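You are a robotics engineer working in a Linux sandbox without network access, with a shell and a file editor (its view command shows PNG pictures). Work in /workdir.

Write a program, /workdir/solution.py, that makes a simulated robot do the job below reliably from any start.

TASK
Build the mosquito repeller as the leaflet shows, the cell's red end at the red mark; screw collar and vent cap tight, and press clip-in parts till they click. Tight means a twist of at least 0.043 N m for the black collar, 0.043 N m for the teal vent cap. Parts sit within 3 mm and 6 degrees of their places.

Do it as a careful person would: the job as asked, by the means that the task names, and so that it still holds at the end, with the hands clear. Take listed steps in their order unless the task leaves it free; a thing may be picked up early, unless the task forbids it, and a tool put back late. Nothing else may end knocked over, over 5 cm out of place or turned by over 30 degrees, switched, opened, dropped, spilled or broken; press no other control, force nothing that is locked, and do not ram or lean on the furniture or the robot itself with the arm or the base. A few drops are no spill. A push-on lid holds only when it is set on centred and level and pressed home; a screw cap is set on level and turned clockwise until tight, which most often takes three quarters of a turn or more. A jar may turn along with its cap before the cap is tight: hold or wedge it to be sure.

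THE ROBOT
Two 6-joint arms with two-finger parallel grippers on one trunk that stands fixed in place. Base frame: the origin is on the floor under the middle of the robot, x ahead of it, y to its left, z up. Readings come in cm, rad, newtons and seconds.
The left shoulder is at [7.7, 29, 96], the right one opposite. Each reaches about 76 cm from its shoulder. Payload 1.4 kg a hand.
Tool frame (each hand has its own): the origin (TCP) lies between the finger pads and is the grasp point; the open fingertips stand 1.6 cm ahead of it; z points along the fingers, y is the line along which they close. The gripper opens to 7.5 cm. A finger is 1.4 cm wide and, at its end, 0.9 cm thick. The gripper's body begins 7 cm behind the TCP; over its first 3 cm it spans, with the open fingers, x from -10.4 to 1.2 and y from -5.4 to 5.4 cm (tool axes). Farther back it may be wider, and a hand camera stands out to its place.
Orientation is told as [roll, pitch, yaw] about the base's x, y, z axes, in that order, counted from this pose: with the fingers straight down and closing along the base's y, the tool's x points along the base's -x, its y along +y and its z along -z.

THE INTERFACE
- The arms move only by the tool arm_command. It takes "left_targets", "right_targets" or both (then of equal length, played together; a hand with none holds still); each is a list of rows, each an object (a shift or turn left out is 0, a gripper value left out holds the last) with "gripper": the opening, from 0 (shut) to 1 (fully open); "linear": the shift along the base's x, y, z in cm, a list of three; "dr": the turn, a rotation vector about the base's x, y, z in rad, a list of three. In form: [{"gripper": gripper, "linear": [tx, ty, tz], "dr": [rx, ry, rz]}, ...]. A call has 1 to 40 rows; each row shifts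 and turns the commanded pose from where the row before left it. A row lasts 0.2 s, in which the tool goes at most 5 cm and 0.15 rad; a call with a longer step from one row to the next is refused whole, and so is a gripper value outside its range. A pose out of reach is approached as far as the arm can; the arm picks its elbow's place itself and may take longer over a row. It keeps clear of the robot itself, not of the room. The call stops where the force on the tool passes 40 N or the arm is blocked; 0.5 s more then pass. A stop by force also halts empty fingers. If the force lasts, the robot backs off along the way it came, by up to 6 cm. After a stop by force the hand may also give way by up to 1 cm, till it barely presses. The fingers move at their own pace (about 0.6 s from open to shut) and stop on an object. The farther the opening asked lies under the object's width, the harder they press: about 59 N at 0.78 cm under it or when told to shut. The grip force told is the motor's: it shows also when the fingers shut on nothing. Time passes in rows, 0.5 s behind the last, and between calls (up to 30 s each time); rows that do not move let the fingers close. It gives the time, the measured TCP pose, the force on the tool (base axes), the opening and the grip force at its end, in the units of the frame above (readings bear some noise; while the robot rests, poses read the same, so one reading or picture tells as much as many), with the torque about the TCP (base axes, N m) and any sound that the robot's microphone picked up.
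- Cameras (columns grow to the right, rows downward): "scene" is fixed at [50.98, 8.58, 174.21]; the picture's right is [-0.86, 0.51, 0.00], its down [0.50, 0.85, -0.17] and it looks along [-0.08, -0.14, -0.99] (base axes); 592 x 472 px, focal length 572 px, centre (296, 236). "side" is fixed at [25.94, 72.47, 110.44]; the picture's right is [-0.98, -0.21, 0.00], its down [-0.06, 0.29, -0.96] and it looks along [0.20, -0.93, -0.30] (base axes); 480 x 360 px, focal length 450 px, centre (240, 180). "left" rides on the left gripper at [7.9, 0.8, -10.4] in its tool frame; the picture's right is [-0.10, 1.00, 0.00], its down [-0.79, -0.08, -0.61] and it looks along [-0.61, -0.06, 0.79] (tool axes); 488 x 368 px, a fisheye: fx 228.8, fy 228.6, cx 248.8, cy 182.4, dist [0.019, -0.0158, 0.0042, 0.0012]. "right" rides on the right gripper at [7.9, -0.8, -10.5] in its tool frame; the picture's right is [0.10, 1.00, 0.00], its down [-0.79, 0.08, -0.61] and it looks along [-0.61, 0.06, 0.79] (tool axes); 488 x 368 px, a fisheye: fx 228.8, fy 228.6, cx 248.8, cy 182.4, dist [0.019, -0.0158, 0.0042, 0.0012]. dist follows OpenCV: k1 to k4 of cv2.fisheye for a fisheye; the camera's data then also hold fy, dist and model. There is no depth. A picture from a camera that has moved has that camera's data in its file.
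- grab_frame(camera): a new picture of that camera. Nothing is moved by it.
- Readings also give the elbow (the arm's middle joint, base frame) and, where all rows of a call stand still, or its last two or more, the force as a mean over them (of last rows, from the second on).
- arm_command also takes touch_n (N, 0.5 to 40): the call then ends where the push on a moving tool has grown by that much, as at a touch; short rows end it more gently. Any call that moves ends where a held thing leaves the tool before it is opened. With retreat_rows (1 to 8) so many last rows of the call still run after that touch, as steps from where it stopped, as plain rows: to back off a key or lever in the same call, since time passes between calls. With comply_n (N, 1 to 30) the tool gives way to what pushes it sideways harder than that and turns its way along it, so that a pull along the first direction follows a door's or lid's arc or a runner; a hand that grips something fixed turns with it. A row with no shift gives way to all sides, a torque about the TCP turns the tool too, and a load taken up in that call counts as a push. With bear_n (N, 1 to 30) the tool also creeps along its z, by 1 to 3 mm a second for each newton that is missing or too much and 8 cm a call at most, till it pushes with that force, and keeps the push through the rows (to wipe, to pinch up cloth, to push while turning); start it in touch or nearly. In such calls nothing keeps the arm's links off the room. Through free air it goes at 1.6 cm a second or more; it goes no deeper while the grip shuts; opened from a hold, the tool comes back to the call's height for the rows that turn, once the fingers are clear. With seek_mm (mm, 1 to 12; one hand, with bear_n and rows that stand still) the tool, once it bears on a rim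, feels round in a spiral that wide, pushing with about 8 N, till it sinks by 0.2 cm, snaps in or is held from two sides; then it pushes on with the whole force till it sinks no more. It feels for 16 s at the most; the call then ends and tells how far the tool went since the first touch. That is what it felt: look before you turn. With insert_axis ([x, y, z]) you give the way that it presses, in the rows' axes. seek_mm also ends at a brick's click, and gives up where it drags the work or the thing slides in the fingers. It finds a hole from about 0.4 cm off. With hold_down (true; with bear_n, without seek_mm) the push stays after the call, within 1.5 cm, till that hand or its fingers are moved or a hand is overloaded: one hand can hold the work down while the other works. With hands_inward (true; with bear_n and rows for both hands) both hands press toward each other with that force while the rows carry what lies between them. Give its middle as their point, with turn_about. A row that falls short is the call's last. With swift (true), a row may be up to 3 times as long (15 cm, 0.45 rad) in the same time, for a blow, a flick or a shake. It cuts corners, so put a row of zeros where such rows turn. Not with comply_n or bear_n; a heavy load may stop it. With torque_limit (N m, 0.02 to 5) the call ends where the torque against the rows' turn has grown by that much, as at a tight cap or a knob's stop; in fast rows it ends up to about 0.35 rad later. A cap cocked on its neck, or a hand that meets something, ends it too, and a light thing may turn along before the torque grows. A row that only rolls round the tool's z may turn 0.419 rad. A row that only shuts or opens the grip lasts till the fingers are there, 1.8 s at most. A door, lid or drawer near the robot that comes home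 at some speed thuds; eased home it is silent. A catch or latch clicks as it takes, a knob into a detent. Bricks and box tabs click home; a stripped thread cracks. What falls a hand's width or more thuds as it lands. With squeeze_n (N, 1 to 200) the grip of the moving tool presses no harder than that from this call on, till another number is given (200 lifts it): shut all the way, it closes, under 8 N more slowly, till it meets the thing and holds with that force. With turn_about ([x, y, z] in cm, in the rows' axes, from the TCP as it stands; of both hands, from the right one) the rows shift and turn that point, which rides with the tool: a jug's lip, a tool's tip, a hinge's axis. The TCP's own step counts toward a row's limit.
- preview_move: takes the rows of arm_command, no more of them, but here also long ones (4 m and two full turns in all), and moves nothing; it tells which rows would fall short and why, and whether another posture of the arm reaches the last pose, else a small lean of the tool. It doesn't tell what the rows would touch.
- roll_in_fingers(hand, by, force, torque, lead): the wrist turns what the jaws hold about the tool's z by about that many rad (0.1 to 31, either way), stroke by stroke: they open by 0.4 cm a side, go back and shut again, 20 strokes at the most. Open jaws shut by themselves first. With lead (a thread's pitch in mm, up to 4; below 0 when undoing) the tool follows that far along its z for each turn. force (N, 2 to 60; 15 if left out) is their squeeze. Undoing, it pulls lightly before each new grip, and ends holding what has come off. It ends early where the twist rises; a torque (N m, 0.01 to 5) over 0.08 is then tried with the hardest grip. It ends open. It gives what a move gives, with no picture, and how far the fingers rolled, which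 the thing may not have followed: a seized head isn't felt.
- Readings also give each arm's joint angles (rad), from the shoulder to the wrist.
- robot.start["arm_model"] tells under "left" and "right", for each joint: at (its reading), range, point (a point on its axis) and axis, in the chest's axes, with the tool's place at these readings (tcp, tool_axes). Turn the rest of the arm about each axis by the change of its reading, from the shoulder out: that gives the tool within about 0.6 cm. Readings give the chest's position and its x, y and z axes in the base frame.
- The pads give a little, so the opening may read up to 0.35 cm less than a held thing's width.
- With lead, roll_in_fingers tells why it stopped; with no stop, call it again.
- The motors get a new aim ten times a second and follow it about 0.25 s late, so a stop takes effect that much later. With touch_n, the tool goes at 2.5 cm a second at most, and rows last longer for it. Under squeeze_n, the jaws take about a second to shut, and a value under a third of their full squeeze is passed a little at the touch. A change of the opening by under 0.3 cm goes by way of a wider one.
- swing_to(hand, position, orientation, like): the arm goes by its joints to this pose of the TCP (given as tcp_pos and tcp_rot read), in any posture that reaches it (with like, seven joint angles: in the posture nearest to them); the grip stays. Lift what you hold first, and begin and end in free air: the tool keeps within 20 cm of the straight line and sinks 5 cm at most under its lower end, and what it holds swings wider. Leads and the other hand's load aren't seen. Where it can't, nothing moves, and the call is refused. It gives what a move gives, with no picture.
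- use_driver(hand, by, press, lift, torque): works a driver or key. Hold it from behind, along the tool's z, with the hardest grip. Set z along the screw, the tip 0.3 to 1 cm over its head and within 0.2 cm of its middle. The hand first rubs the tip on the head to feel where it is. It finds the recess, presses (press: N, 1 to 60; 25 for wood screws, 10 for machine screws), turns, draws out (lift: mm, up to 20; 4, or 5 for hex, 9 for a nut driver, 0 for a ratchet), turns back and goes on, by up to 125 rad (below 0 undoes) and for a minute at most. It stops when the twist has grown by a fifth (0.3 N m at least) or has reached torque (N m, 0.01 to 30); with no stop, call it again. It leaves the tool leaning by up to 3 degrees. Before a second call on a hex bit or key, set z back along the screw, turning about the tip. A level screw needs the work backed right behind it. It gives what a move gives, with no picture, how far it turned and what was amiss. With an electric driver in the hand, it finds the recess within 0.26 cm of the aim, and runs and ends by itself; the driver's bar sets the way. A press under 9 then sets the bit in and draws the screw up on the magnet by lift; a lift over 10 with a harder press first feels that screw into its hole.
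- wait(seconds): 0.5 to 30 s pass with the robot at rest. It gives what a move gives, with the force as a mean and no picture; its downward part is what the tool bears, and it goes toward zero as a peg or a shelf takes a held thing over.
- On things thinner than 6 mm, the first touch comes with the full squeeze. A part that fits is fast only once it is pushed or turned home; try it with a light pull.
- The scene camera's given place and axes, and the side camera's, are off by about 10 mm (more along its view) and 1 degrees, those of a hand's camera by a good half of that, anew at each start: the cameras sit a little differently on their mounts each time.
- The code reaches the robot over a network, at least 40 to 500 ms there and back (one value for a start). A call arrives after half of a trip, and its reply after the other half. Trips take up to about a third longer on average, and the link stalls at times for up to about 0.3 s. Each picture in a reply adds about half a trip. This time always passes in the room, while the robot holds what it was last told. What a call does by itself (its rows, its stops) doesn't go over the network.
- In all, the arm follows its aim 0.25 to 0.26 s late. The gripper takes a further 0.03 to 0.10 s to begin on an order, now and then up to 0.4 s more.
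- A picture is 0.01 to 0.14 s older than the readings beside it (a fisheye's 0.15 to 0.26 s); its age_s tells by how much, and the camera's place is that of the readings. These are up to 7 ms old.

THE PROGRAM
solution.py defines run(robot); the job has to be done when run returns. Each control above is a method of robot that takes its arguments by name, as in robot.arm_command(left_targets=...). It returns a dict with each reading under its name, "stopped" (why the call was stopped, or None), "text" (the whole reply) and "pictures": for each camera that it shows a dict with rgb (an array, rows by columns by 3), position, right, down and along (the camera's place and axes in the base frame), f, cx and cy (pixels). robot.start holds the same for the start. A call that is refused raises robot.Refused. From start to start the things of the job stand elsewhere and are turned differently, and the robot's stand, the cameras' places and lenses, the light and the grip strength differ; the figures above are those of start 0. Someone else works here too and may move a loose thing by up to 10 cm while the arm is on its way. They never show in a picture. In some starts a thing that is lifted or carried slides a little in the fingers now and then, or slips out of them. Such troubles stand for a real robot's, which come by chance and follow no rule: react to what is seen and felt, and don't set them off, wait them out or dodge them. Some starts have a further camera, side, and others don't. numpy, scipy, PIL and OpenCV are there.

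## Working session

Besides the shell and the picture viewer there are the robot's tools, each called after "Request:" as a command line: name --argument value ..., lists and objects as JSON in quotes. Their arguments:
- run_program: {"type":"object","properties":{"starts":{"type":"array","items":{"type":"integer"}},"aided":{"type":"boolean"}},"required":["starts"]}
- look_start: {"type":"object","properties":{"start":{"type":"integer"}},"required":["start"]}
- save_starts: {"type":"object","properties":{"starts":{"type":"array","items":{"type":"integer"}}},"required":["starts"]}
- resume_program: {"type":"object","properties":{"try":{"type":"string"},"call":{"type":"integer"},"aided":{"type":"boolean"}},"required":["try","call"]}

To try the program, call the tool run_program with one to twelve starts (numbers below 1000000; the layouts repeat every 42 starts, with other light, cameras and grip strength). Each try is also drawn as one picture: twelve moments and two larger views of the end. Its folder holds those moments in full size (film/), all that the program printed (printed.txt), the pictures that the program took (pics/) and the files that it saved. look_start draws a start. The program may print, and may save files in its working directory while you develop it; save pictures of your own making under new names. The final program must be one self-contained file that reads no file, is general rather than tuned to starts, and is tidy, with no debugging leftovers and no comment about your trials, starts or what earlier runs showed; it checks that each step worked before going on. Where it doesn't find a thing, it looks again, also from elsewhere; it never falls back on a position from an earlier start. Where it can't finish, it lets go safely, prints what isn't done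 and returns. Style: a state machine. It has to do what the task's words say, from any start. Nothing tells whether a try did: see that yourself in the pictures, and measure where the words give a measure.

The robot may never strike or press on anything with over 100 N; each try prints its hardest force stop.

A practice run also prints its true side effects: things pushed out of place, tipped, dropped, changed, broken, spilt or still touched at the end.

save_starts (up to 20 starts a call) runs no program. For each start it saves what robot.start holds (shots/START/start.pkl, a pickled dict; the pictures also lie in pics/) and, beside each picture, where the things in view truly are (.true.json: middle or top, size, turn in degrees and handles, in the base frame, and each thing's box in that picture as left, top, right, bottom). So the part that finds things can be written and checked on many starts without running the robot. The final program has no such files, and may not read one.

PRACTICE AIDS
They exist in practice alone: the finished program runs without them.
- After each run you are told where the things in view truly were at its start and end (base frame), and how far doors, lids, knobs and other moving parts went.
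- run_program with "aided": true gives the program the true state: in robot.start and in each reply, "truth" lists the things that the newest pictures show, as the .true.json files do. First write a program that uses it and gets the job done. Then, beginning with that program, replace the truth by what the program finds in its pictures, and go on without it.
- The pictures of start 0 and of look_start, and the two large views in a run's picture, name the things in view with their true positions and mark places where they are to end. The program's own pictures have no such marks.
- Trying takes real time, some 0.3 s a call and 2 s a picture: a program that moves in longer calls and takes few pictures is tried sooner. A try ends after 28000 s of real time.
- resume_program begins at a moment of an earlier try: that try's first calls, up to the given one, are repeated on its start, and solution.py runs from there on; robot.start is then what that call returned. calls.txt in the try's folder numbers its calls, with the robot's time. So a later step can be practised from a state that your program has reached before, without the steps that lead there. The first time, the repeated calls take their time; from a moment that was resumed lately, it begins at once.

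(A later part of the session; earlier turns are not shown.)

```bash
cd /workdir; wc -l src/*.py; cat src/k_job.py
```

```text
   121 src/a_geometry.py
   278 src/b_arm.py
   182 src/c_shapes.py
   257 src/d_vision.py
    62 src/e_room.py
   249 src/f_hand.py
    61 src/g_parts.py
   191 src/h_find.py
   276 src/i_plan.py
   192 src/j_bench.py
   483 src/k_job.py
  2352 total


# ---------------------------------------------------------------- the job

MOST_TROUBLES, MOST_GRIPS, MOST_MISSES = 12, 16, 14     # for each part
SQUEEZE, PRESSES = 40, (8, 14, 21, 28)                  # N
TIGHT = 0.043                                           # N m
SLIPPING_TWIST = 3.7 * TIGHT                            # the fingers slip on a screwed part at about this twist
FINGER_FRICTION = 0.73
SINK_PER_RAD = 0.05


class Job:
    """The state machine. Each state is a method that returns the next state."""

    def __init__(self, robot):
        self.bench, self.refusal = Bench(robot), robot.Refused
        self.todo, self.leg, self.foot_slides = list(STEPS), None, 0
        self.begin_part()

    def begin_part(self):
        self.troubles, self.grips, self.shunned = 0, 0, []
        self.turn, self.ledges, self.misses, self.pressed = 0, [], [], []
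        self.engaged, self.screwed, self.stiff_strokes = False, 0.0, 0
        self.bench.sounds.clear()
        self.heard_before = 0

    def run(self):
        state = self.survey
        while state:
            state = self.step(state)

    def step(self, state):
        try:
            return state()
        except (Trouble, self.refusal, np.linalg.LinAlgError) as trouble:
            print(trouble)
            self.troubles += 1
            if state == self.finish:
                return None
            return self.recover if self.troubles < MOST_TROUBLES + 4 else self.finish

    @property
    def name(self):
        return self.todo[0]

    @property
    def part(self):
        return PARTS[self.name]

    @property
    def hand(self):
        return self.leg.hand

    @property
    def holding(self):
        return bool(self.leg and self.hand.held)

    @property
    def tip(self):
        """The point of the held part that has to find its way in (tool frame)."""
        return self.hand.held.middle if self.name == "cell" else self.hand.held.T[:3, 3]

    @property
    def clicked(self):
        return self.part.fixing == CLIP and "snap" in self.bench.sounds[self.heard_before:]

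    @property
    def open_clips(self):
        """How many clips are open, going by what has been heard since this part was begun."""
        return (self.part.fixing == CLIP) + self.bench.sounds.count("pop") - self.bench.sounds.count("snap")

    @property
    def carrier(self):
        return self.bench.things[self.part.carrier]

    @property
    def seat(self):
        return seat_poses(self.name, self.carrier)[self.turn]

    def over_seat(self, height):
        """The tool pose that holds the part this far above its seat."""
        return shifted(self.seat, height * EZ) @ inverse(self.hand.held.T)

    def offset(self):
        """Where the tip is from its place at home, in the carrier's axes."""
        return (apply(self.hand.tool, self.tip) - apply(self.over_seat(0), self.tip)) @ self.carrier.T[:3, :3]

    def widest_opening(self, T, relief):
        openings = np.minimum(self.leg.width + np.array([2.4, 1.6, 1.1, 0.7, 0.5]), Arm.OPEN)
        return next((opening for opening in openings if relief.close_room(T, self.leg.width, opening + 0.3) > 0), openings[-1])

    def goal_costs(self, goals, relief):
        """How badly each of some poses suits the part as it is held."""
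        tools = goals @ inverse(self.hand.held.T)
        joints, reach = self.hand.cal.solve(tools)
        reach = np.minimum(reach, self.hand.cal.solve(shifted(tools, 3 * EZ))[1])
        room = relief.close_room(tools, self.leg.width, self.leg.width + 1.0)
        cost = 10 * np.maximum(0.3 - reach, 0) + 100 * (reach < 0.02) + 5 * np.maximum(0.2 - room, 0)
        return cost + 4 * tools[:, 2, 1] ** 2 + 2 * (1 + tools[:, 2, 2]) + 0.3 * np.abs(joints[:, 5])

    def hover(self, hand, T, opening=None, name=None):
        """Goes above a tool pose and makes sure that everything around it is still in its place."""
        relief = self.bench.relief()
        self.bench.use(hand)
        hand.travel(hand.clear_above(T, relief, opening or hand.width), relief, opening)
        self.bench.check_around(self.bench.look(hand, name), T[:3, 3], name)

    def withdraw(self, hand):
        hand.slide(hand.clear_above(hand.tool, self.bench.relief(), hand.width))

    def close_on(self, name):
        """Takes the leg's grip on a part and returns the part's pose in the tool frame."""
        bench, hand, leg, thing = self.bench, self.hand, self.leg, self.bench.things[name]
        planned = squared_up(name, thing.T)

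        def grasp(back=0.0):
            T = aligned(name, thing.T, planned) @ leg.grip
            return shifted(T, back * unit(EZ - T[2, 1] * T[:3, 1]))

        self.hover(hand, grasp(2), self.widest_opening(grasp(), bench.relief(*{name} - {"foot"})), name)
        self.shunned.append((hand, grasp()))
        if abs(grasp()[2, 1]) > 0.1:
            hand.slide(grasp(2))
        hand.slide(grasp(0.5))
        bench.look(hand, name)
        hand.settle(grasp(), FINGERTIP * EZ, within=0.07, tilt=0.025)
        before = inverse(hand.tool) @ thing.T
        hand.grip(0, squeeze_n=SQUEEZE)
        if not (0.5 * leg.width if leg.goals is None else leg.width - 0.37) < hand.width < leg.width + 0.2:
            raise Trouble(f"the fingers missed the {PARTS[name].title}")
        self.shunned.pop()
        return before

    # States: finding and picking up.

    def survey(self):
        self.bench.survey()
        return self.locate

    def locate(self):
        bench = self.bench
        if self.troubles >= MOST_TROUBLES or self.grips > MOST_GRIPS:
            return self.put_aside if self.holding else self.finish
        bench.find_lost(0.3 * self.troubles, needed=("foot", self.name))
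        for name in ("foot", self.name):
            if name in bench.lost:
                raise Trouble(f"the {PARTS[name].title} is nowhere to be seen")
        if self.holding:
            return self.approach if self.leg.final else self.put_aside
        if bench.things[self.name].base:
            return self.check
        if "refill" in self.todo and self.foot_slides < 3:
            self.leg = better_place(bench)
            if self.leg:
                return self.slide_foot
        bench.inspect(self.name, bench.things[self.name].middle, 2, 19, 0.3 * self.troubles)
        if self.name in bench.lost:
            raise Trouble(f"the {self.part.title} is not where it was")
        return self.plan

    def slide_foot(self):
        bench, hand, foot = self.bench, self.hand, self.bench.things["foot"]
        self.foot_slides += 1
        shift = self.leg.goals[:3, 3] - foot.T[:3, 3]
        held = self.close_on("foot")
        hand.slide(shifted(hand.tool, shift), 0.6, free=False)
        hand.relax()
        foot.T = shifted(foot.T, (hand.tool @ held - foot.T)[:3, 3] * [1, 1, 0])
        foot.cov = RESTING
        hand.open_to(hand.opening)
        self.withdraw(hand)
        bench.inspect("foot", foot.middle, 2, 25)
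        return self.locate

    def plan(self):
        self.grips += 1
        name, bench, shunned = self.name, self.bench, self.shunned
        self.leg = (Planner(name, bench).first_leg(shunned) or Planner(name, bench, bold=True).first_leg(shunned)
                    or freeing_leg(name, bench, shunned))
        if not self.leg:
            raise Trouble(f"no grip takes the {self.part.title} to its place")
        return self.pick

    def pick(self):
        hand, leg = self.hand, self.leg
        before = self.close_on(self.name)
        hand.take(self.name, before if leg.goals is None else gripped(self.name, before))
        del self.bench.things[self.name]
        self.heard_before = len(self.bench.sounds)
        hand.slide(shifted(hand.tool, 2 * EZ), 0.6)
        if leg.goals is None:
            return self.put_aside
        return self.approach if leg.final else self.set_down

    def put_aside(self):
        """Picks free spots for the held part, so that it can be gripped anew. A freed part keeps its attitude."""
        planner, T = Planner(self.name, self.bench), self.hand.tool @ self.hand.held.T
        for rests in (planner.steady_rests(), [T[:3, :3]])[self.leg.goals is None:]:
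            stops = planner.stops(rests, T[:3, 3])[0]
            goals = (stops[norm(stops[:, :2, 3] - T[:2, 3], axis=1) > 3, None] @ like_turns(self.name)).reshape(-1, 4, 4)
            if len(goals) and self.goal_costs(goals, planner.relief).min() < 5:
                break
        if not len(goals):
            raise Trouble(f"there is no free spot for the {self.part.title}")
        self.leg.goals, self.leg.final = goals, False
        return self.set_down

    def set_down(self):
        bench, hand, relief, shape = self.bench, self.hand, self.bench.relief(), SHAPES[self.name]
        goals, closing = self.leg.goals, hand.held.T[1, :3]
        middles, levels = goals[:, :3] @ [*shape.middle, 1], (goals[:, 2, :3] @ shape.corners.T).min(1) + goals[:, 2, 3]
        tilted = np.array([laid(shape, goals[:, :3, :3] @ rotation(slack * closing), middles, levels) for slack in (0, -SLACK, SLACK)])
        costs = np.array([self.goal_costs(poses, relief) + 0.7 * (k > 0) for k, poses in enumerate(tilted)])
        slack, k = np.unravel_index(costs.argmin(), costs.shape)
        self.hover(hand, tilted[slack, k] @ inverse(hand.held.T))
        tool = tilted[slack, k] @ inverse(hand.held.T)
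        hand.slide(shifted(tool, 0.4 * EZ))
        hand.settle(tool, FINGERTIP * EZ, within=0.3, tilt=0.03, above=(0.1, 0.55))
        hand.dip((hand.tool - tool)[2, 3] + 0.25, FINGERTIP * EZ)
        hand.relax()
        drift = (apply(hand.tool, hand.held.middle) - middles[k]) * [1, 1, 0]
        bench.place(Thing(self.name, shifted(goals[k], drift), RESTING, level=True))
        hand.open_to(self.widest_opening(hand.tool, relief))
        self.withdraw(hand)
        return self.locate

    # States: fitting.

    def approach(self):
        self.turn = self.goal_costs(shifted(seat_poses(self.name, self.carrier), self.part.spare * EZ), self.bench.relief()).argmin()
        self.hover(self.hand, self.over_seat(0), name=self.part.carrier)
        self.ledges, self.misses = list(self.part.ledges), []
        return self.align

    def align(self):
        """Lines the part up just above the next rim, where the hole is likeliest to be."""
        bench, hand, ledge = self.bench, self.hand, self.ledges[0]
        aside = self.carrier.T[:3, :3] @ likeliest_hole(self.misses, self.part.play)
        if self.goal_costs(shifted(self.seat, self.part.spare * EZ)[None], bench.relief())[0] > 5:
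            print(f"the {self.part.title} sits badly in the fingers")
            return self.put_aside
        if self.offset()[2] > ledge + 1.0:
            hand.slide(self.over_seat(ledge + 0.5), 0.6)
        for k in range(3):
            if k or not self.misses:
                bench.look(hand, self.part.carrier)
            if hand.settle(shifted(self.over_seat(ledge), aside), self.tip, within=0.045, above=(0.18, 0.7),
                           tilt=0.008 + 0.04 / hand.held.shape.radius, free=ledge == self.part.ledges[0]) < 0.35:
                break
        return self.insert

    def insert(self):
        """Dips the part past the next rim, and looks how far it has got."""
        hand, part, ledge = self.hand, self.part, self.ledges[0]
        last = len(self.ledges) == 1
        self.engaged = part.fixing == SCREW and last
        hand.dip(self.offset()[2] - ledge + part.throat + 0.35, self.tip)
        if 0.03 < ledge - self.offset()[2] < part.throat and part.widths[0] > 1 and not (self.engaged or self.clicked):
            hand.push(5, self.tip)
        hand.relax()
        if self.clicked:
            return self.release
        self.bench.look(hand, part.carrier)
        *aside, height = self.offset()
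        if norm(aside) > max(part.play) + 0.25 and height > ledge - part.throat:
            self.engaged = False
            return self.caught
        if self.engaged:
            return self.screw
        if part.fixing == CLIP and last:
            return self.press if height < ledge - 0.12 else self.caught
        if height > ledge - part.throat:
            return self.caught
        if last:
            return self.sink
        self.ledges, self.misses = self.ledges[1:], []
        return self.align if height > self.ledges[0] else self.insert

    def caught(self):
        """The part has come down on the rim. The height of that touch tells how a slim part is really held."""
        before = self.offset()
        rise = self.ledges[0] - 0.03 - before[2]
        if rise < 0 or self.part.widths[0] < 3 and len(self.misses) < 4:
            self.hand.touched(self.tip, rise * (0.8 if rise < 0 else 0.3 if self.misses else 0.6))
        self.misses = [miss + self.offset() - before for miss in (*self.misses, before)]
        if len(self.misses) > MOST_MISSES:
            self.leg.final = self.name == "wick" and self.troubles % 3 < 2
            raise Trouble(f"the {self.part.title} does not find its way in")
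        return self.align

    def sink(self):
        """Lowers a loose part to the bottom."""
        hand, spare = self.hand, self.part.spare
        if self.offset()[2] > spare + 0.4:
            hand.slide(self.over_seat(spare + 0.2), 0.4, free=False)
        hand.push(4, self.tip)
        hand.relax()
        self.bench.look(hand, self.part.carrier)
        if self.offset()[2] > self.ledges[0] - self.part.throat:
            return self.caught
        self.engaged = True
        return self.release

    def press_until(self, done, hand, point):
        for force in PRESSES:
            if not done():
                hand.push(force, point)
        hand.relax()

    def press(self):
        self.press_until(lambda: self.clicked, self.hand, self.tip)
        if self.clicked:
            return self.release
        self.bench.look(self.hand, self.part.carrier)
        return self.release if self.offset()[2] < 0.1 else self.caught

    def turned(self, angle, height):
        """The tool pose after a clockwise turn about the seat's axis."""
        R, axis = about(2, -angle), self.seat[:3, 3]
        return pose(R, axis - R @ axis) @ self.over_seat(height)

    def stroke_ends(self):
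        """How far the hand can turn back and on about the seat's axis."""
        angles = np.arange(-40, 41) / 10
        tools = self.turned(angles, 0.1)
        room = self.bench.relief().close_room(tools, self.leg.width, self.leg.width + 1.0, tight=True)
        reach = np.minimum(self.hand.cal.solve(tools)[1], self.hand.cal.solve(shifted(tools, 2.5 * EZ))[1] + 0.05)
        blocked = angles[(reach < 0.07) | (room < min(room[40], 0) - 0.1)]
        first, last = blocked[blocked < 0].max(initial=-4) + 0.1, blocked[blocked > 0].min(initial=4) - 0.1
        if last - first < 0.7:
            raise Trouble(f"there is no room to turn the {self.part.title}")
        return first, last

    def arc(self, end, step=0.12, sink=0.0, **options):
        """Turns the hand about the seat's axis to an angle, sinking by so much for each rad."""
        hand = self.hand
        turns = np.linspace(0, end - self.angle, int(abs(end - self.angle) / step) + 2)[1:]
        try:
            hand.follow([hand.cal.joints_for(self.turned(self.angle + turn, max(self.height - sink * turn, 0))) for turn in turns], **options)
        finally:
            turn = gap(self.turned(self.angle, 0), hand.tool)[5]
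            self.angle, self.height = self.angle + turn, max(self.height - sink * turn, 0)

    def screw(self):
        self.angle, self.height = 0.0, np.clip(self.offset()[2] - 0.15, 0, self.part.ledges[-1])
        self.range, self.stiff_strokes = self.stroke_ends(), 0
        return self.stroke if self.range[1] > 0.6 else self.wind_back

    def stroke(self):
        """Turns the part on, slowly near the thread's end, with a grip so light that it slips well past tight."""
        hand, stiff = self.hand, False
        hand.grip(0, squeeze_n=100 * SLIPPING_TWIST / (FINGER_FRICTION * self.leg.width))
        if abs(hand.width - self.leg.width) > 0.3:
            raise Trouble(f"the {self.part.title} is not between the fingers")
        while not stiff and self.range[1] - self.angle > 0.25:
            start, easy = self.angle, self.part.thread - 0.6 - self.screwed
            turn, step = (min(easy, 1.5), 0.12) if easy > 0.4 and not self.stiff_strokes else (0.4, 0.05)
            try:
                self.arc(min(start + turn, self.range[1]), step, SINK_PER_RAD, free=False, ease=False, torque_limit=1.5 * TIGHT)
                stiff = hand.twist > SLIPPING_TWIST or self.angle - start < 0.1
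            except Stopped as stop:
                if "torque" not in str(stop):
                    break
                stiff = True
            self.screwed += self.angle - start
            self.stiff_strokes = self.stiff_strokes + 1 if stiff else 0
        enough = 2 if self.screwed > self.part.thread - 0.6 else 4
        return self.release if self.stiff_strokes >= enough or self.screwed > self.part.thread + 4 else self.wind_back

    def wind_back(self):
        """Lets go, and centres the hand for the next stroke."""
        hand = self.hand
        hand.relax()
        hand.grip(self.leg.width + 0.9)
        if self.range[1] - self.angle < 0.7:
            self.arc(max(self.range[0], self.angle - max(self.part.thread + 1 - self.screwed, 1.5)))
        hand.settle(self.turned(self.angle, self.height), hand.held.middle, within=0.08, tilt=0.03, above=(-0.15, 0.15))
        return self.stroke

    def release(self):
        bench, hand, self.engaged = self.bench, self.hand, False
        hand.relax()
        base, opening = self.carrier.base or self.carrier, self.widest_opening(hand.tool, bench.relief())
        bench.place(Thing(self.name, inverse(base.T) @ self.seat, base=base))
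        self.leg.grip, self.pressed = inverse(squared_up(self.name, self.seat)) @ self.over_seat(0.1), []
        hand.open_to(opening)
        self.withdraw(hand)
        return self.check

    def seen_home(self, views):
        seen, rise = self.bench.measure(self.name, views)
        return seen.rating > (SURE if len(views) == 1 else 0.6) and rise < 0.25, seen.rating > FOUND and rise < 1.5

    def check(self):
        """A clip-in part is home if it has clicked; any other must be seen in its place."""
        bench, part = self.bench, self.part
        if (self.open_clips > 0 or self.name == "cap" and not self.pressed) and self.to_press():
            return self.press_home
        home = near = part.fixing == CLIP and self.open_clips <= 0
        if not home and not self.pressed:
            home, near = self.seen_home([bench.look(self.hand, self.name)])
        if not home:
            bench.views = []
            bench.look_around(bench.things[self.name].middle, 18, 0.3 * self.troubles, self.name)
            home, near = self.seen_home(bench.views) if bench.views else (False, False)
        if home and (part.fixing != SCREW or self.stiff_strokes):
            if self.open_clips > 0:
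                print("a clip has not been heard to click")
            self.todo.pop(0)
            self.begin_part()
            return self.locate if self.todo else self.finish
        print(f"the {part.title} is not home yet")
        self.troubles += 1
        if self.troubles >= MOST_TROUBLES:
            return self.finish
        if part.fixing == SCREW and near:
            return self.grip_again
        bench.lose(self.name)
        return self.locate

    def to_press(self):
        """The fitted parts whose clips may be open, the likeliest first. Work on top of the shell tends to unclip it."""
        fitted = [name for name in reversed(STEPS) if name in self.bench.things and self.bench.things[name].base]
        covered = {"holder": "collar", "ring": "cap"}
        names = [name for name in fitted if PARTS[name].fixing == CLIP and covered.get(name) not in fitted]
        if "pop" not in self.bench.sounds:
            names = [name for name in names if name in (self.name, self.part.carrier)]
        if "snap" in self.bench.sounds:
            names.sort(key=lambda name: name != "shell")
        return sorted((name for name in names if self.pressed.count(name) < 2), key=self.pressed.count)

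    def press_home(self):
        """Presses on top of a fitted part with the fingertips."""
        name, point = self.to_press()[0], FINGERTIP * EZ
        self.pressed.append(name)
        leg = pressing_leg(name, self.bench)
        if leg:
            hand, before = leg.hand, self.open_clips
            self.hover(hand, shifted(self.bench.things[name].T @ leg.grip, 0.5 * EZ), leg.width, name)
            tool = shifted(self.bench.things[name].T @ leg.grip, 0.2 * EZ)
            hand.slide(shifted(tool, 0.8 * EZ))
            hand.settle(tool, point, within=0.08, tilt=0.04, above=(0.5, 1.0))
            hand.dip(1.1, point)
            self.press_until(lambda: self.open_clips < before, hand, point)
            self.withdraw(hand)
        return self.check

    def grip_again(self):
        """Goes back to a part that sits on its thread, where it must not be lifted."""
        self.close_on(self.name)
        self.hand.take(self.name, inverse(self.hand.tool) @ self.seat)
        del self.bench.things[self.name]
        self.engaged = True
        return self.screw

    # States: when something went wrong, and at the end.

    def recover(self):
        for hand in self.bench.hands:
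            if hand.held and hand.emptied and not self.engaged:
                self.bench.lost[self.name], hand.held = apply(hand.tool, hand.held.middle), None
            if hand.held and (self.engaged or self.leg.final and self.clicked):
                return self.release
            if not hand.held and hand.width < hand.opening - 0.3:
                hand.open_to(hand.opening)
            self.withdraw(hand)
        return self.locate

    def finish(self):
        if self.todo:
            print("Not done:", ", ".join(PARTS[name].title for name in self.todo))
        relief = self.bench.relief()
        if self.holding:
            hand = self.hand
            hand.slide(shifted(hand.tool, -max(relief.wide_room(hand.tool, hand.width, hand.load_points) - 0.2, 0) * EZ))
            hand.open_to(self.leg.width + 1)
        for hand in self.bench.hands:
            hand.park(relief)


def run(robot):
    Job(robot).run()
```

```bash
cd /workdir; cat src/b_arm.py src/f_hand.py
```

```text
# ---------------------------------------------------------------- the arms

class Chain:
    """Closed-form kinematics. Joints: azimuth, shoulder, elbow, wrist pitch, wrist lean, roll."""

    REAL = [0, 1, 3, 4, 5, 6]
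    ZERO = np.array([0, 0, 1, 1, 1, 0]) * np.pi / 2
    LEAST_ELBOW = -1.05

    def __init__(self, model, chest):
        point = np.array(model["point"])[self.REAL] + chest
        axis = np.array(model["axis"])[self.REAL]
        mirror = np.sign(axis[0, 2])
        self.sign = np.array([mirror, 1, 1, 1, -mirror, -mirror])
        u = self.joints(model["at"])
        self.low, self.high = np.sort(self.joints(np.array(model["range"]).T), axis=0)
        self.low[2] = max(self.low[2], self.LEAST_ELBOW)
        self.base = point[0] * [1, 1, 0]
        wrist = point[5] + axis[5] * ((point[4] - point[5]) @ axis[5])
        links = np.diff([self.base, point[1], point[2], point[3], wrist], axis=0) @ about(2, u[0])
        pitches = np.r_[0, np.cumsum(u[1:4])]
        self.links = np.array([about(1, -a) @ v * [1, 0, 1] for a, v in zip(pitches, links)])
        self.hand = np.array(model["tool_axes"]) @ (model["tcp"] + chest - wrist) * [1, 0, 1]

    def joints(self, reading):
        return (np.asarray(reading)[..., self.REAL] - self.ZERO) * self.sign

    def frames(self, u):
        yaw = about(2, u[..., 0])
        pitches = np.cumsum(u[..., 1:4], -1)
        turns = [yaw] + [yaw @ about(1, pitches[..., k]) for k in range(3)]
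        points = [self.base + 0 * yaw[..., 0]]
        for R, link in zip(turns, self.links):
            points.append(points[-1] + R @ link)
        R = turns[3] @ about(0, u[..., 4]) @ about(2, u[..., 5]) @ DOWN
        axes = [yaw[..., 2]] + [yaw[..., 1]] * 3 + [turns[3][..., 0], -R[..., 2]]
        return pose(R, points[-1] + R @ self.hand), points + points[-1:], axes

    def forward(self, u):
        return self.frames(np.asarray(u))[0]

    def jacobian(self, u, at=None):
        T, points, axes = self.frames(u)
        axes = np.array(axes)
        at = T[:3, 3] if at is None else at
        return np.vstack([cross(axes, at - np.array(points)).T, axes.T])

    def solve(self, T):
        """Joints for tool poses, and how far they stay inside their limits (negative: no)."""
        R = T[..., :3, :3]
        wrist = T[..., :3, 3] - R @ self.hand - self.base
        yaw = np.arctan2(wrist[..., 1], wrist[..., 0])
        M = about(2, -yaw) @ R @ DOWN
        lean = -np.arcsin(np.clip(M[..., 1, 2], -1, 1))
        pitch = np.arctan2(M[..., 0, 2], M[..., 2, 2])
        roll = np.arctan2(M[..., 1, 0], M[..., 1, 1])
        last = about(1, pitch) @ self.links[3] + self.links[0]
        r = np.hypot(wrist[..., 0], wrist[..., 1]) - last[..., 0]
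        z = wrist[..., 2] - last[..., 2]
        d, (a, b) = np.hypot(r, z), norm(self.links[1:3], axis=1)
        bends = np.arctan2(self.links[1:3, 0], self.links[1:3, 2])
        inner = lambda a, b: np.arccos(np.clip((a * a + d * d - b * b) / (2 * a * d), -1, 1))
        upper = np.arctan2(r, z) - inner(a, b) - bends[0]
        fore = np.arctan2(r, z) + inner(b, a) - bends[1]
        u = np.stack([yaw, upper, fore - upper, pitch - fore, lean, roll], -1)
        return u, np.minimum(u - self.low, self.high - u).min(-1)


class Calibration:
    """Kalman filter on how the true arm differs from its readings.

    State: joint offsets, play, sag under weight, a shift of the base, and a local
    remainder that is forgotten as the arm moves on.
    """

    PLAY = np.array([0.003, 0.001, 0.001, 0.002, 0.003, 0.0045])
    LOCAL = np.array([0.003, 0.003, 0.004, 0.005, 0.004, 0.005])

    def __init__(self, chain):
        self.chain = chain
        self.x = np.r_[np.zeros(6), self.PLAY, np.zeros(12)]
        self.P = spread(*[0.03] * 6, *[0.0012] * 6, *[0.015] * 3, 2.5, 2.5, 0.5, *self.LOCAL)
        self.side = np.zeros(6)

    def follow(self, step):
        self.side = np.clip(self.side + step / (self.PLAY + 0.001), -1, 1)
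        keep = np.exp(-np.abs(step[:5]).sum() / 0.8 - abs(step[5]) / 2)
        scale = np.r_[np.ones(18), [keep] * 6]
        self.x *= scale
        self.P *= np.outer(scale, scale)
        self.P[18:, 18:] += spread(*self.LOCAL) * (1 - keep ** 2) + 0.0002 ** 2 * np.eye(6)

    def terms(self, u, side=None):
        """The matrix that takes the state to joint errors."""
        T, points, axes = self.chain.frames(u)
        sag = np.zeros((6, 3))
        weight = 0.7 * points[4] + 0.3 * T[:3, 3]
        for k in range(3):
            sag[k + 1, k] = cross(weight - points[k + 1], -EZ) @ axes[k + 1] / 30
        side = self.side if side is None else side
        return np.hstack([np.eye(6), -np.diag(side), sag, np.zeros((6, 3)), np.eye(6)])

    def true_pose(self, u, side=None):
        return shifted(self.chain.forward(u + self.terms(u, side) @ self.x), self.x[15:18])

    def sensitivity(self, u, at):
        F = self.chain.jacobian(u, at) @ self.terms(u)
        F[:3, 15:18] = np.eye(3)
        return F

    def joints_for(self, T, side=None):
        """The readings at which the tool truly has pose T."""
        u, _ = self.chain.solve(shifted(T, -self.x[15:18]))
        return u - self.terms(u - self.terms(u, side) @ self.x, side) @ self.x

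    def solve(self, T):
        """Approximate readings and margins to the limits for many true poses."""
        u, _ = self.chain.solve(shifted(T, -self.x[15:18]))
        u = u - self.x[:6]
        return u, np.minimum(u - self.chain.low, self.chain.high - u).min(-1)

    def learn(self, F, prior, change, posterior):
        gain = self.P @ F.T @ np.linalg.inv(prior)
        self.x += gain @ change
        self.P -= gain @ (prior - posterior) @ gain.T


class Stopped(Trouble):
    """The robot has cut a move short."""


class Arm:
    """Moves one arm in joint space, leading each joint by its friction."""

    OPEN = 7.5
    LEVER = np.array([40, 35, 35, 24, 17, 6.0])
    FRICTION = np.array([6.4, 2.7, 14.5, 11.7, 11, 10.8]) / 1000
    FRICTION_PER_REACH = np.array([0, 0.52, 0, 0, 0, 0]) / 1000
    SAG = np.array([0, -3, -3, 0, 0, 0]) / 1000
    PULSES = (0.5, 1, 0.4, 1, 0.4, 1, 0.3, 0)
    STIFFNESS = np.array([80, 80, 80, 10, 10, 10.0])
    SHOULDER = np.eye(6)[1]

    def __init__(self, robot, name, sounds):
        self.robot, self.name, self.sounds = robot, name, sounds
        self.chain = Chain(robot.start["arm_model"][name], np.array(robot.start["chest position"]))
        self.cal = Calibration(self.chain)
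        self.trim, self.u = np.zeros((2, 6)), None
        self.read(robot.start)
        self.aim = self.u.copy()
        self.commanded = self.chain.forward(self.aim)

    def read(self, reply):
        self.reading = list(reply[self.name + "_joint angles"])
        u = self.chain.joints(self.reading)
        told = pose(Rotation.from_euler("xyz", reply[self.name + "_tcp_rot"]).as_matrix() @ DOWN, reply[self.name + "_tcp_pos"])
        weights = np.repeat([0.08, 1.3], 3)
        J = weights[:, None] * self.chain.jacobian(u)
        u += np.linalg.solve(J.T @ J + np.eye(6), J.T @ (weights * gap(told, self.chain.forward(u))))
        if self.u is not None:
            self.cal.follow(u - self.u)
        self.u, self.width = u, reply[self.name + "_gripper_width"]
        self.twist = reply[self.name + "_ft_torque"][2]
        for line in reply["text"].splitlines():
            if line.startswith("heard:"):
                self.sounds += line[6:].replace(",", " ").split()

    @property
    def tool(self):
        return self.cal.true_pose(self.u)

    def send(self, aims, opening=None, **options):
        """Runs one row for each joint aim, adding rows wherever a step would be too long."""
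        rows, last = [], self.commanded
        for aim in aims:
            aim = np.clip(aim, self.chain.low - [0, 0, 0.2, 0, 0, 0] + 0.005, self.chain.high - 0.005)
            d = gap(self.chain.forward(aim), last)
            n = int(max(norm(d[:3]) / 4.9, norm(d[3:]) / 0.147)) + 1
            rows += [d / n] * n
            last, self.aim = nudged(last, d), aim
        while rows:
            batch, rows = rows[:40], rows[40:]
            targets = [{"linear": d[:3].tolist(), "dr": d[3:].tolist()} for d in batch]
            if opening is not None:
                targets[0]["gripper"] = float(np.clip(opening / self.OPEN, 0, 1))
            reply = self.robot.arm_command(**{self.name + "_targets": targets}, **options)
            self.read(reply)
            if reply["stopped"] or "out of reach" in reply["text"]:
                self.resync()
                raise Stopped(f"the {self.name} arm did not get through: {reply['stopped'] or 'out of reach'}")
        self.commanded = last

    def resync(self):
        """A stop shifts the commanded pose; this sets it to where the arm stands."""
        self.aim = self.u.copy()
        self.commanded = T = self.chain.forward(self.aim)
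        try:
            self.read(self.robot.swing_to(hand=self.name, position=T[:3, 3].tolist(), like=self.reading,
                                          orientation=Rotation.from_matrix(T[:3, :3] @ DOWN).as_euler("xyz").tolist()))
        except self.robot.Refused:
            pass

    def led(self, u, heading):
        """The aim at which the joints slide to u (heading 1 or -1) or rest there (0)."""
        points = self.chain.frames(u)[1]
        friction = self.FRICTION + self.FRICTION_PER_REACH * norm((points[4] - points[1])[:2])
        return u + self.SAG + self.trim.mean(0) + heading * (friction + (self.trim[1] - self.trim[0]) / 2)

    def heading(self, step):
        return np.sign(step) * (np.abs(step) * self.LEVER > 0.012)

    def adapt(self, goal, heading):
        """A joint that fell short or went too far gets more or less lead the next time."""
        change = 0.2 * np.clip(goal - self.u, -0.006, 0.006)
        self.trim = np.clip(self.trim + change * np.array([heading < 0, heading > 0]), -0.004, 0.004)

    def follow(self, path, opening=None, free=True, ease=True, **options):
        """Passes through joint waypoints, one to a row; at the last it eases off or keeps up its pull."""
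        headings = self.heading(np.diff([self.u, *path], axis=0))
        aims = [self.led(u, heading) for u, heading in zip(path, headings)]
        moved = np.abs(path[-1] - self.u) > 0.01
        self.send([*aims, aims[-1], *[aims[-1], self.led(path[-1], 0.3 * headings[-1])] * ease], opening, **options)
        self.adapt(path[-1], headings[-1] * moved * free)

    def nudge(self, step, free=True):
        """A small true step. Short pulses beyond the friction move a joint more evenly than a steady pull."""
        side = np.clip(self.cal.side + step / (self.cal.PLAY + 0.001), -1, 1)
        step = step + 0.7 * (side - self.cal.side) * self.cal.x[6:12]
        heading = self.heading(step)
        goal = self.u + step * np.abs(heading)
        self.send([self.led(goal, share * heading) + 0.002 * share * heading for share in self.PULSES])
        self.adapt(goal, heading * free)

    def slopes(self, point):
        """How a point of the tool moves, and the tool turns, with each joint."""
        return self.chain.jacobian(self.u, apply(self.chain.forward(self.u), point))

    def settle(self, T, point, within, tilt, above=(-0.08, 0.08), free=True):
        """Servoes a point of the tool to a range of heights above its place in pose T, from where a dip leads there.

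        The shoulder and the wrist do this alone unless the tool would end up askew. Returns how far the point went.
        """
        start, fine, wanted = apply(self.tool, point), [1, 3, 4, 5], [0, 1, 2, 5]
        for _ in range(5):
            J = self.slopes(point)
            miss = np.r_[apply(T, point) - apply(self.tool, point), gap(T, self.tool)[3:]]
            step, rise = np.zeros(6), self.SHOULDER / J[2, 1]
            step[fine] = np.linalg.solve(J[np.ix_(wanted, fine)], miss[wanted])
            height, aside = -step[1] * J[2, 1], norm(J[:2, 3:] @ step[3:])
            if free and norm((miss - J @ step)[3:]) > tilt:
                step = np.linalg.solve(J, miss) + above[1] * rise if height > above[1] - 0.2 else (above[1] - height) * rise
            elif not above[0] < height < above[1]:
                step += np.mean(above) * rise
            elif aside > within or abs(step[5]) > 0.7 * tilt:
                step[1] = 0
            else:
                break
            self.nudge(step, free and height > above[0] - 0.1)
        return norm((apply(self.tool, point) - start)[:2])

    def dip(self, depth, point):
        """Sinks by the shoulder alone: on a slant, but along a line that friction can't bend."""
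        step = -depth / self.slopes(point)[2, 1] * self.SHOULDER
        self.send([self.led(self.u + share * step, self.heading(step)) for share in (0.2, 0.4, 0.6, 0.8, 1, 1)])

    def push(self, force, point):
        """Bears down with a point of the tool (N)."""
        J = self.slopes(point)
        aim = self.led(self.u, self.heading(np.linalg.solve(J, -np.eye(6)[2])) * [0, 1, 1, 0, 0, 0])
        aim -= J[2] * force / 100 / self.STIFFNESS
        self.send([self.aim + share * (aim - self.aim) for share in (0.25, 0.5, 0.75, 1, 1, 1)])

    def relax(self):
        self.send([self.led(self.u, 0)] * 2)

    def grip(self, opening, **options):
        self.send([self.aim], opening, **options)


# ---------------------------------------------------------------- a hand with its camera

FINGER_OUTLINE = np.array([(-5.638, 0.261, -4.361), (-1.791, 0.013, 0.064), (-0.542, 0.036, 1.6), (0.547, 0.036, 1.6),
                           (0.547, 0.312, 1.6), (0.634, 0.744, -1.195), (0.749, 2.163, -4.886), (0.769, 2.31, -5.54)])
FINGER_OUTWARD = [-EY, -EY, EZ - EY, EZ, EY, EY, EY]
BODY_ROW = 262
ROUGH, FINE = (12, 9, 7, 5, 4, 3, 2, 2), (6, 4, 3, 2, 2)


def finger_outlines(opening):
    return [((FINGER_OUTLINE + [0, opening / 2, 0]) * [1, side, 1], np.array([1, side, 1])) for side in (-1, 1)]


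def pad_evidence(view, cameras, margin):
    """How well the pad's rim, bluer inside than out, fits these camera poses (in the pad's frame)."""
    blue = np.log((view.image[..., 2] + 5) / (view.image[..., 0] + 5))
    rim = np.array([(s, t)[::k] for s in (-1, 1) for t in np.linspace(-0.92, 0.92, 12) for k in (-1, 1)])
    outward = np.trunc(rim)
    facing = ((cameras[:, None, :2, 3] - rim * PAD_HALF) * outward).sum(2) > 0
    uv = []
    for d, z in ((-margin, PAD_TOP), (margin, np.where(facing, 0, PAD_TOP)[..., None])):
        X = np.c_[rim * PAD_HALF + d * outward, [0] * len(rim)] + z * EZ
        uv.append(view.pixels((X - cameras[:, None, :3, 3]) @ cameras[:, :3, :3]))
    contrast = np.clip(view.sample(uv[0], blue) - view.sample(uv[1], blue) - 0.3, -0.3, 0.6)
    return (contrast * view.shows(uv[0]) * view.shows(uv[1])).sum(1)


def likely_cameras(view, pad):
    """Camera poses from which the pad looks as it does, by a search that narrows step by step."""
    rng, root = np.random.default_rng(0), np.linalg.cholesky(view.cov)
    best = np.zeros((1, 6))
    for scale, margin in ((1.3, 1.6), (0.6, 1.1), (0.35, 0.7), (0.2, 0.45), (0.1, 0.3), (0.05, 0.25)):
        tries = np.vstack([best, best[rng.integers(len(best), size=2000)] + scale * rng.normal(size=(2000, 6))])
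        d = tries @ root.T
        cameras = pose(Rotation.from_rotvec(d[:, 3:]).as_matrix() @ view.T[:3, :3], view.eye + d[:, :3])
        order = np.argsort(0.05 * (tries ** 2).sum(1) - pad_evidence(view, inverse(pad.T) @ cameras, margin))
        best = tries[order[:30]]
    return cameras[order[:30:6]]


def table_grid(low, high, step):
    x, y = np.meshgrid(*(np.arange(a, b + 1e-6, step) for a, b in zip(low, high)), indexing="ij")
    return np.stack([x, y, TABLE + 0 * x], -1)


class Hand(Arm):
    """An arm that knows where its camera is and finds its way over the table."""

    knocked = False

    def __init__(self, robot, name, sounds):
        super().__init__(robot, name, sounds)
        self.held, self.taken, self.touch, self.knocked = None, None, None, False
        self.span, self.opening = 0.0, self.OPEN
        self.white, self.whites = np.ones(3), []
        picture = robot.start["pictures"][name]
        self.mount = inverse(self.chain.forward(self.u)) @ View(picture).T
        self.fit_mount(picture)

    def fit_mount(self, picture):
        """Finds the camera's true place on the hand from the outline of the fingers."""
        shape = Shape(BLACK, 0.25)
        for outline, mirror in finger_outlines(self.width):
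            for a, b, outward in zip(outline, outline[1:], FINGER_OUTWARD):
                facing = unit(self.mount[:3, 3] - a)
                shape.line(a, b, facing, facing, outward * mirror, DARK)
        fingers, told, best = Thing("fingers", np.eye(4), shape=shape), View(picture, self.mount), 0
        told.free[BODY_ROW:] = 0
        for shift in product((-0.7, 0, 0.7), repeat=3):
            view = told.moved(shifted(told.T, shift))
            view.cov = spread(*[0.6] * 3, *[0.005] * 3)
            matched = adjust([view], [fingers], [view], [], ROUGH)["fingers"][0]
            if matched > best:
                best, self.mount = matched, view.T

    def view_of(self, picture):
        view = View(picture, self.mount)
        for outline, _ in finger_outlines(self.width):
            polygon = np.rint(view.project(outline)).astype(np.int32)
            polygon = np.vstack([polygon, [(polygon[-1, 0], 368), (polygon[0, 0], 368)]])
            cv2.polylines(cv2.fillPoly(view.free, [polygon], 0), [polygon], True, 0, 5)
        view.free[BODY_ROW:, 60:-60] = 0
        view.T, view.white = self.tool @ self.mount, self.white
        view.sensitivity = self.cal.sensitivity(self.u, view.eye - self.cal.x[15:18])
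        view.cov = view.sensitivity @ self.cal.P @ view.sensitivity.T + spread(*[0.01] * 3, *[0.0005] * 3)
        return view

    def snap(self):
        """A view taken with the arm at rest."""
        self.read(self.robot.wait(seconds=0.5))
        return self.view_of(self.robot.grab_frame(camera=self.name)["pictures"][self.name])

    def locate(self, view, landmarks, scene):
        """Fits the view to the pad and other landmarks; False if they don't look as expected."""
        expected = view.T

        def fit(start):
            trial = view.moved(expected)
            return *sum(adjust([trial], landmarks, [trial], scene, FINE, [start]).values()), trial

        searched = nudged(expected, -best_nudge(view, landmarks, scene, view.eye, view.cov + spread(*[0.15] * 3, 0, 0, 0)))
        fits = [fit(expected), fit(searched)]
        if all(matched < 0.45 * seen for matched, seen, _ in fits) or np.trace(view.cov[3:, 3:]) > 0.02 ** 2:
            fits += map(fit, likely_cameras(view, landmarks[0]))
        matched, seen, best = max(fits, key=lambda f: f[0] - 0.3 * f[1])
        change = gap(best.T, expected)
        if matched < max(12, 0.35 * seen) or change @ np.linalg.solve(view.cov, change) > 60:
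            return False
        view.T = best.T
        return True

    def take(self, name, T):
        """Notes a part between the fingers, at pose T in the tool frame."""
        self.held, self.taken, self.touch, self.knocked, self.span = Thing(name, T), T, None, False, self.width

    @property
    def emptied(self):
        return self.width < 0.75 * self.span - 0.1

    def check_grip(self, view, scene):
        """Fits the held part to a view, in the tool frame.

        A small part's size is a poor cue to its distance; a point at which it has touched something is a good one.
        """
        if self.emptied:
            raise Trouble(f"the {PARTS[self.held.name].title} has slipped out of the fingers")
        name, radius, own = self.held.name, self.held.shape.radius, view.moved(self.mount)
        scene = [Thing(thing.name, inverse(self.tool) @ thing.T) for thing in scene if thing.base or thing.name == "foot"]

        def fit(start, touch=None, search=False):
            anchor, depth = (EZ, min(0.12, 0.05 * radius ** 2)) if touch is None else (touch, 0.01)
            ray, pivot = unit(anchor - own.eye), lever(start[:3, 3] - anchor)
            cov = spread(0.01, 0.04, 0.01, 0.002, 0.06 if radius < 1.5 or self.knocked else 0.012, 0.002)
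            for direction, sigma in ((cross(ray, EY), 0.1 + 0.04 * radius * search), (ray, depth)):
                cov[:3, :3] += sigma ** 2 * np.outer(direction, direction)
            trial = Thing(name, start, pivot @ cov @ pivot.T)
            starts = [nudged(start, best_nudge(own, [trial], scene, start[:3, 3], trial.cov))] if search else []
            adjust([own], [trial], [trial], scene, FINE[search:], starts)
            trial.rating = rating(trial, [own], scene)
            return trial

        plain, searched = (fit(self.taken, self.touch, search) for search in (False, True))
        self.held = searched if searched.rating > plain.rating + 0.05 else plain
        if self.held.rating < SURE:
            swings = (0, -QUARTER, QUARTER, np.pi) if radius < 3 and self.held.rating < 0.5 else (0,)
            slid = max((fit(self.slid_pose(own, swing)) for swing in swings), key=lambda trial: trial.rating)
            if slid.rating > max(self.held.rating + 0.2, FOUND):
                self.held, self.taken, self.touch = slid, slid.T, None

    def slid_pose(self, own, swing):
        """The held part's pose if it has slid down between the fingers, or swung in them by about this much."""
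        down, search = unit(-self.tool[2, :3] * [1, 0, 1]), Search(self.held.name, [own], [])
        middle, R = apply(self.taken, self.held.shape.middle), about(1, swing)
        start = pose(R, middle - R @ middle) @ self.taken

        def poses(p):
            R = about(1, p[:, 2])
            return pose(R, EZ - R @ EZ + np.outer(p[:, 0], down) + np.outer(p[:, 1], cross(down, EY))) @ start

        sigma = np.array([0.25 * self.held.shape.radius, 0.04, 0.2])
        return search.climb(poses, np.zeros(3), sigma, [(300, 1), (150, 1), (80, 1), (50, 1)])[1]

    def touched(self, point, rise):
        """A touch has shown that a point of the held part stands this much higher than it seemed to the camera."""
        ray = point - self.mount[:3, 3]
        shift = ray * rise / (self.tool[2, :3] @ ray)
        self.taken = self.held.T = shifted(self.held.T, shift)
        self.touch = point + shift

    @property
    def load_points(self):
        if not self.held:
            return ()
        shape = self.held.shape
        return apply(self.held.T, np.vstack([shape.corners, shape.skin[::1 + len(shape.skin) // 150, :3]]))

    def line_to(self, T, start=None, step=1.5):
        """Joint waypoints along a straight line."""
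        start = self.tool if start is None else start
        d = gap(T, start)
        n = int(max(norm(d[:3]) / step, norm(d[3:]) / 0.08)) + 1
        return [self.cal.joints_for(nudged(start, d * k / n)) for k in range(1, n + 1)]

    def clear_above(self, T, relief, opening):
        """The lowest pose straight above T from which the hand can travel."""
        poses = shifted(np.tile(T, (29, 1, 1)), np.outer(np.arange(29) / 2, EZ))
        poses = poses[:max(1, np.argmin(np.r_[self.cal.solve(poses)[1] > 0.01, False]))]
        return poses[np.argmax(np.r_[relief.wide_room(poses[:-1], opening, self.load_points) > 1.2, True])]

    def slide(self, T, step=1.0, **options):
        self.follow(self.line_to(T, step=step), **options)

    def travel(self, T, relief, opening=None):
        """Goes up, over everything on the way, and straight down to T."""
        opening = self.opening if opening is None else opening
        widest = self.width if self.held else max(opening, self.width)
        leave, arrive = self.clear_above(self.tool, relief, self.width), self.clear_above(T, relief, widest)
        a, b = self.cal.joints_for(leave), self.cal.joints_for(arrive)
        least = min(1.0, *relief.wide_room(np.array([leave, arrive]), widest, self.load_points)) - 0.3
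        s, ways = np.linspace(0, 1, 61)[:, None], []
        share, (error_a, error_b) = np.clip(s * 1.4 - 0.2, 0, 1), (self.cal.terms(u) @ self.cal.x for u in (a, b))
        for lift, elbow in product(np.arange(0, 0.7, 0.06), (0, 0.5, 1)):
            arch = np.minimum(1, 4 * np.minimum(s, 1 - s)) * lift * np.array([0, -1, elbow, 0.5 * (elbow < 1), 0, 0])
            path = np.clip(a + (b - a) * share + arch, self.chain.low, self.chain.high)
            tools = shifted(self.chain.forward(path + error_a + (error_b - error_a) * share), self.cal.x[15:18])
            ways.append((relief.wide_room(tools, widest, self.load_points).min(), path))
            if ways[-1][0] > least:
                break
        room, path = max(ways, key=lambda way: way[0])
        if room < min(least, 0) - 0.5:
            raise Trouble(f"there is no free way for the {self.name} hand")
        length = np.r_[0, np.cumsum(np.abs(np.diff(path, axis=0) / [0.08, 0.08, 0.1, 0.1, 0.1, 0.13]).max(1) + 1e-6)]
        marks = length[-1] * (1 - (1 - np.linspace(0, 1, int(1.3 * length[-1]) + 2)[1:]) ** 1.3)
        path = np.array([np.interp(marks, length, column) for column in path.T]).T
        if norm(gap(leave, self.tool)) > 0.1:
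            self.slide(leave, 1.5)
        self.opening = opening
        descent = self.line_to(T, arrive, 1.0) if norm(gap(T, arrive)) > 0.1 else []
        if not self.held and least < 0.5 and abs(opening - self.width) > 0.3 and len(path) > 2:
            self.follow(path[:len(path) // 3])
            path = path[len(path) // 3:]
        self.follow([*path, *[b] * bool(descent), *descent], None if self.held else opening)

    def vantage(self, point, distance, relief, bearing=0.0, slant=0.45):
        """A tool pose from which the camera sees the point well, from about this side."""
        away = point - self.chain.base
        bearings, slants, distances = (g.ravel() for g in np.meshgrid(
            np.arange(-1.6, 1.61, 0.2), np.arange(0.15, 1.2, 0.1), distance * np.array([1, 1.15, 1.35, 1.6, 2])))
        turn = about(2, np.arctan2(away[1], away[0]) + bearings)
        ahead = np.arctan2(-self.mount[0, 2], self.mount[2, 2])
        R = turn @ about(1, ahead - slants - 0.3) @ DOWN
        eye = point - distances[:, None] * (turn @ about(1, -slants) @ -EZ)
        T = pose(R, eye - R @ self.mount[:3, 3])
        cost = np.abs(bearings - bearing) + 2 * np.abs(slants - slant) + 3 * (distances / distance - 1)
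        sight = point + (eye - point)[:, None] * np.linspace(0.2, 1, 12)[:, None]
        cost += 5 * (relief.height(sight, relief.exact) > sight[..., 2]).any(1)
        cost += 100 * ((self.cal.solve(T)[1] < 0.06) | (relief.wide_room(T, self.OPEN, self.load_points) < 1.3))
        return T[cost.argmin()], cost.min()

    def park(self, relief):
        u = np.array([0.55 * np.sign(self.chain.base[1]), 0.15, 0.15, -0.3, 0, 0])
        if np.abs(u - self.u).max() > 0.1:
            self.travel(self.cal.true_pose(u), relief)

    def open_to(self, opening):
        self.held, self.opening = None, min(opening, self.OPEN)
        self.grip(self.opening)
```

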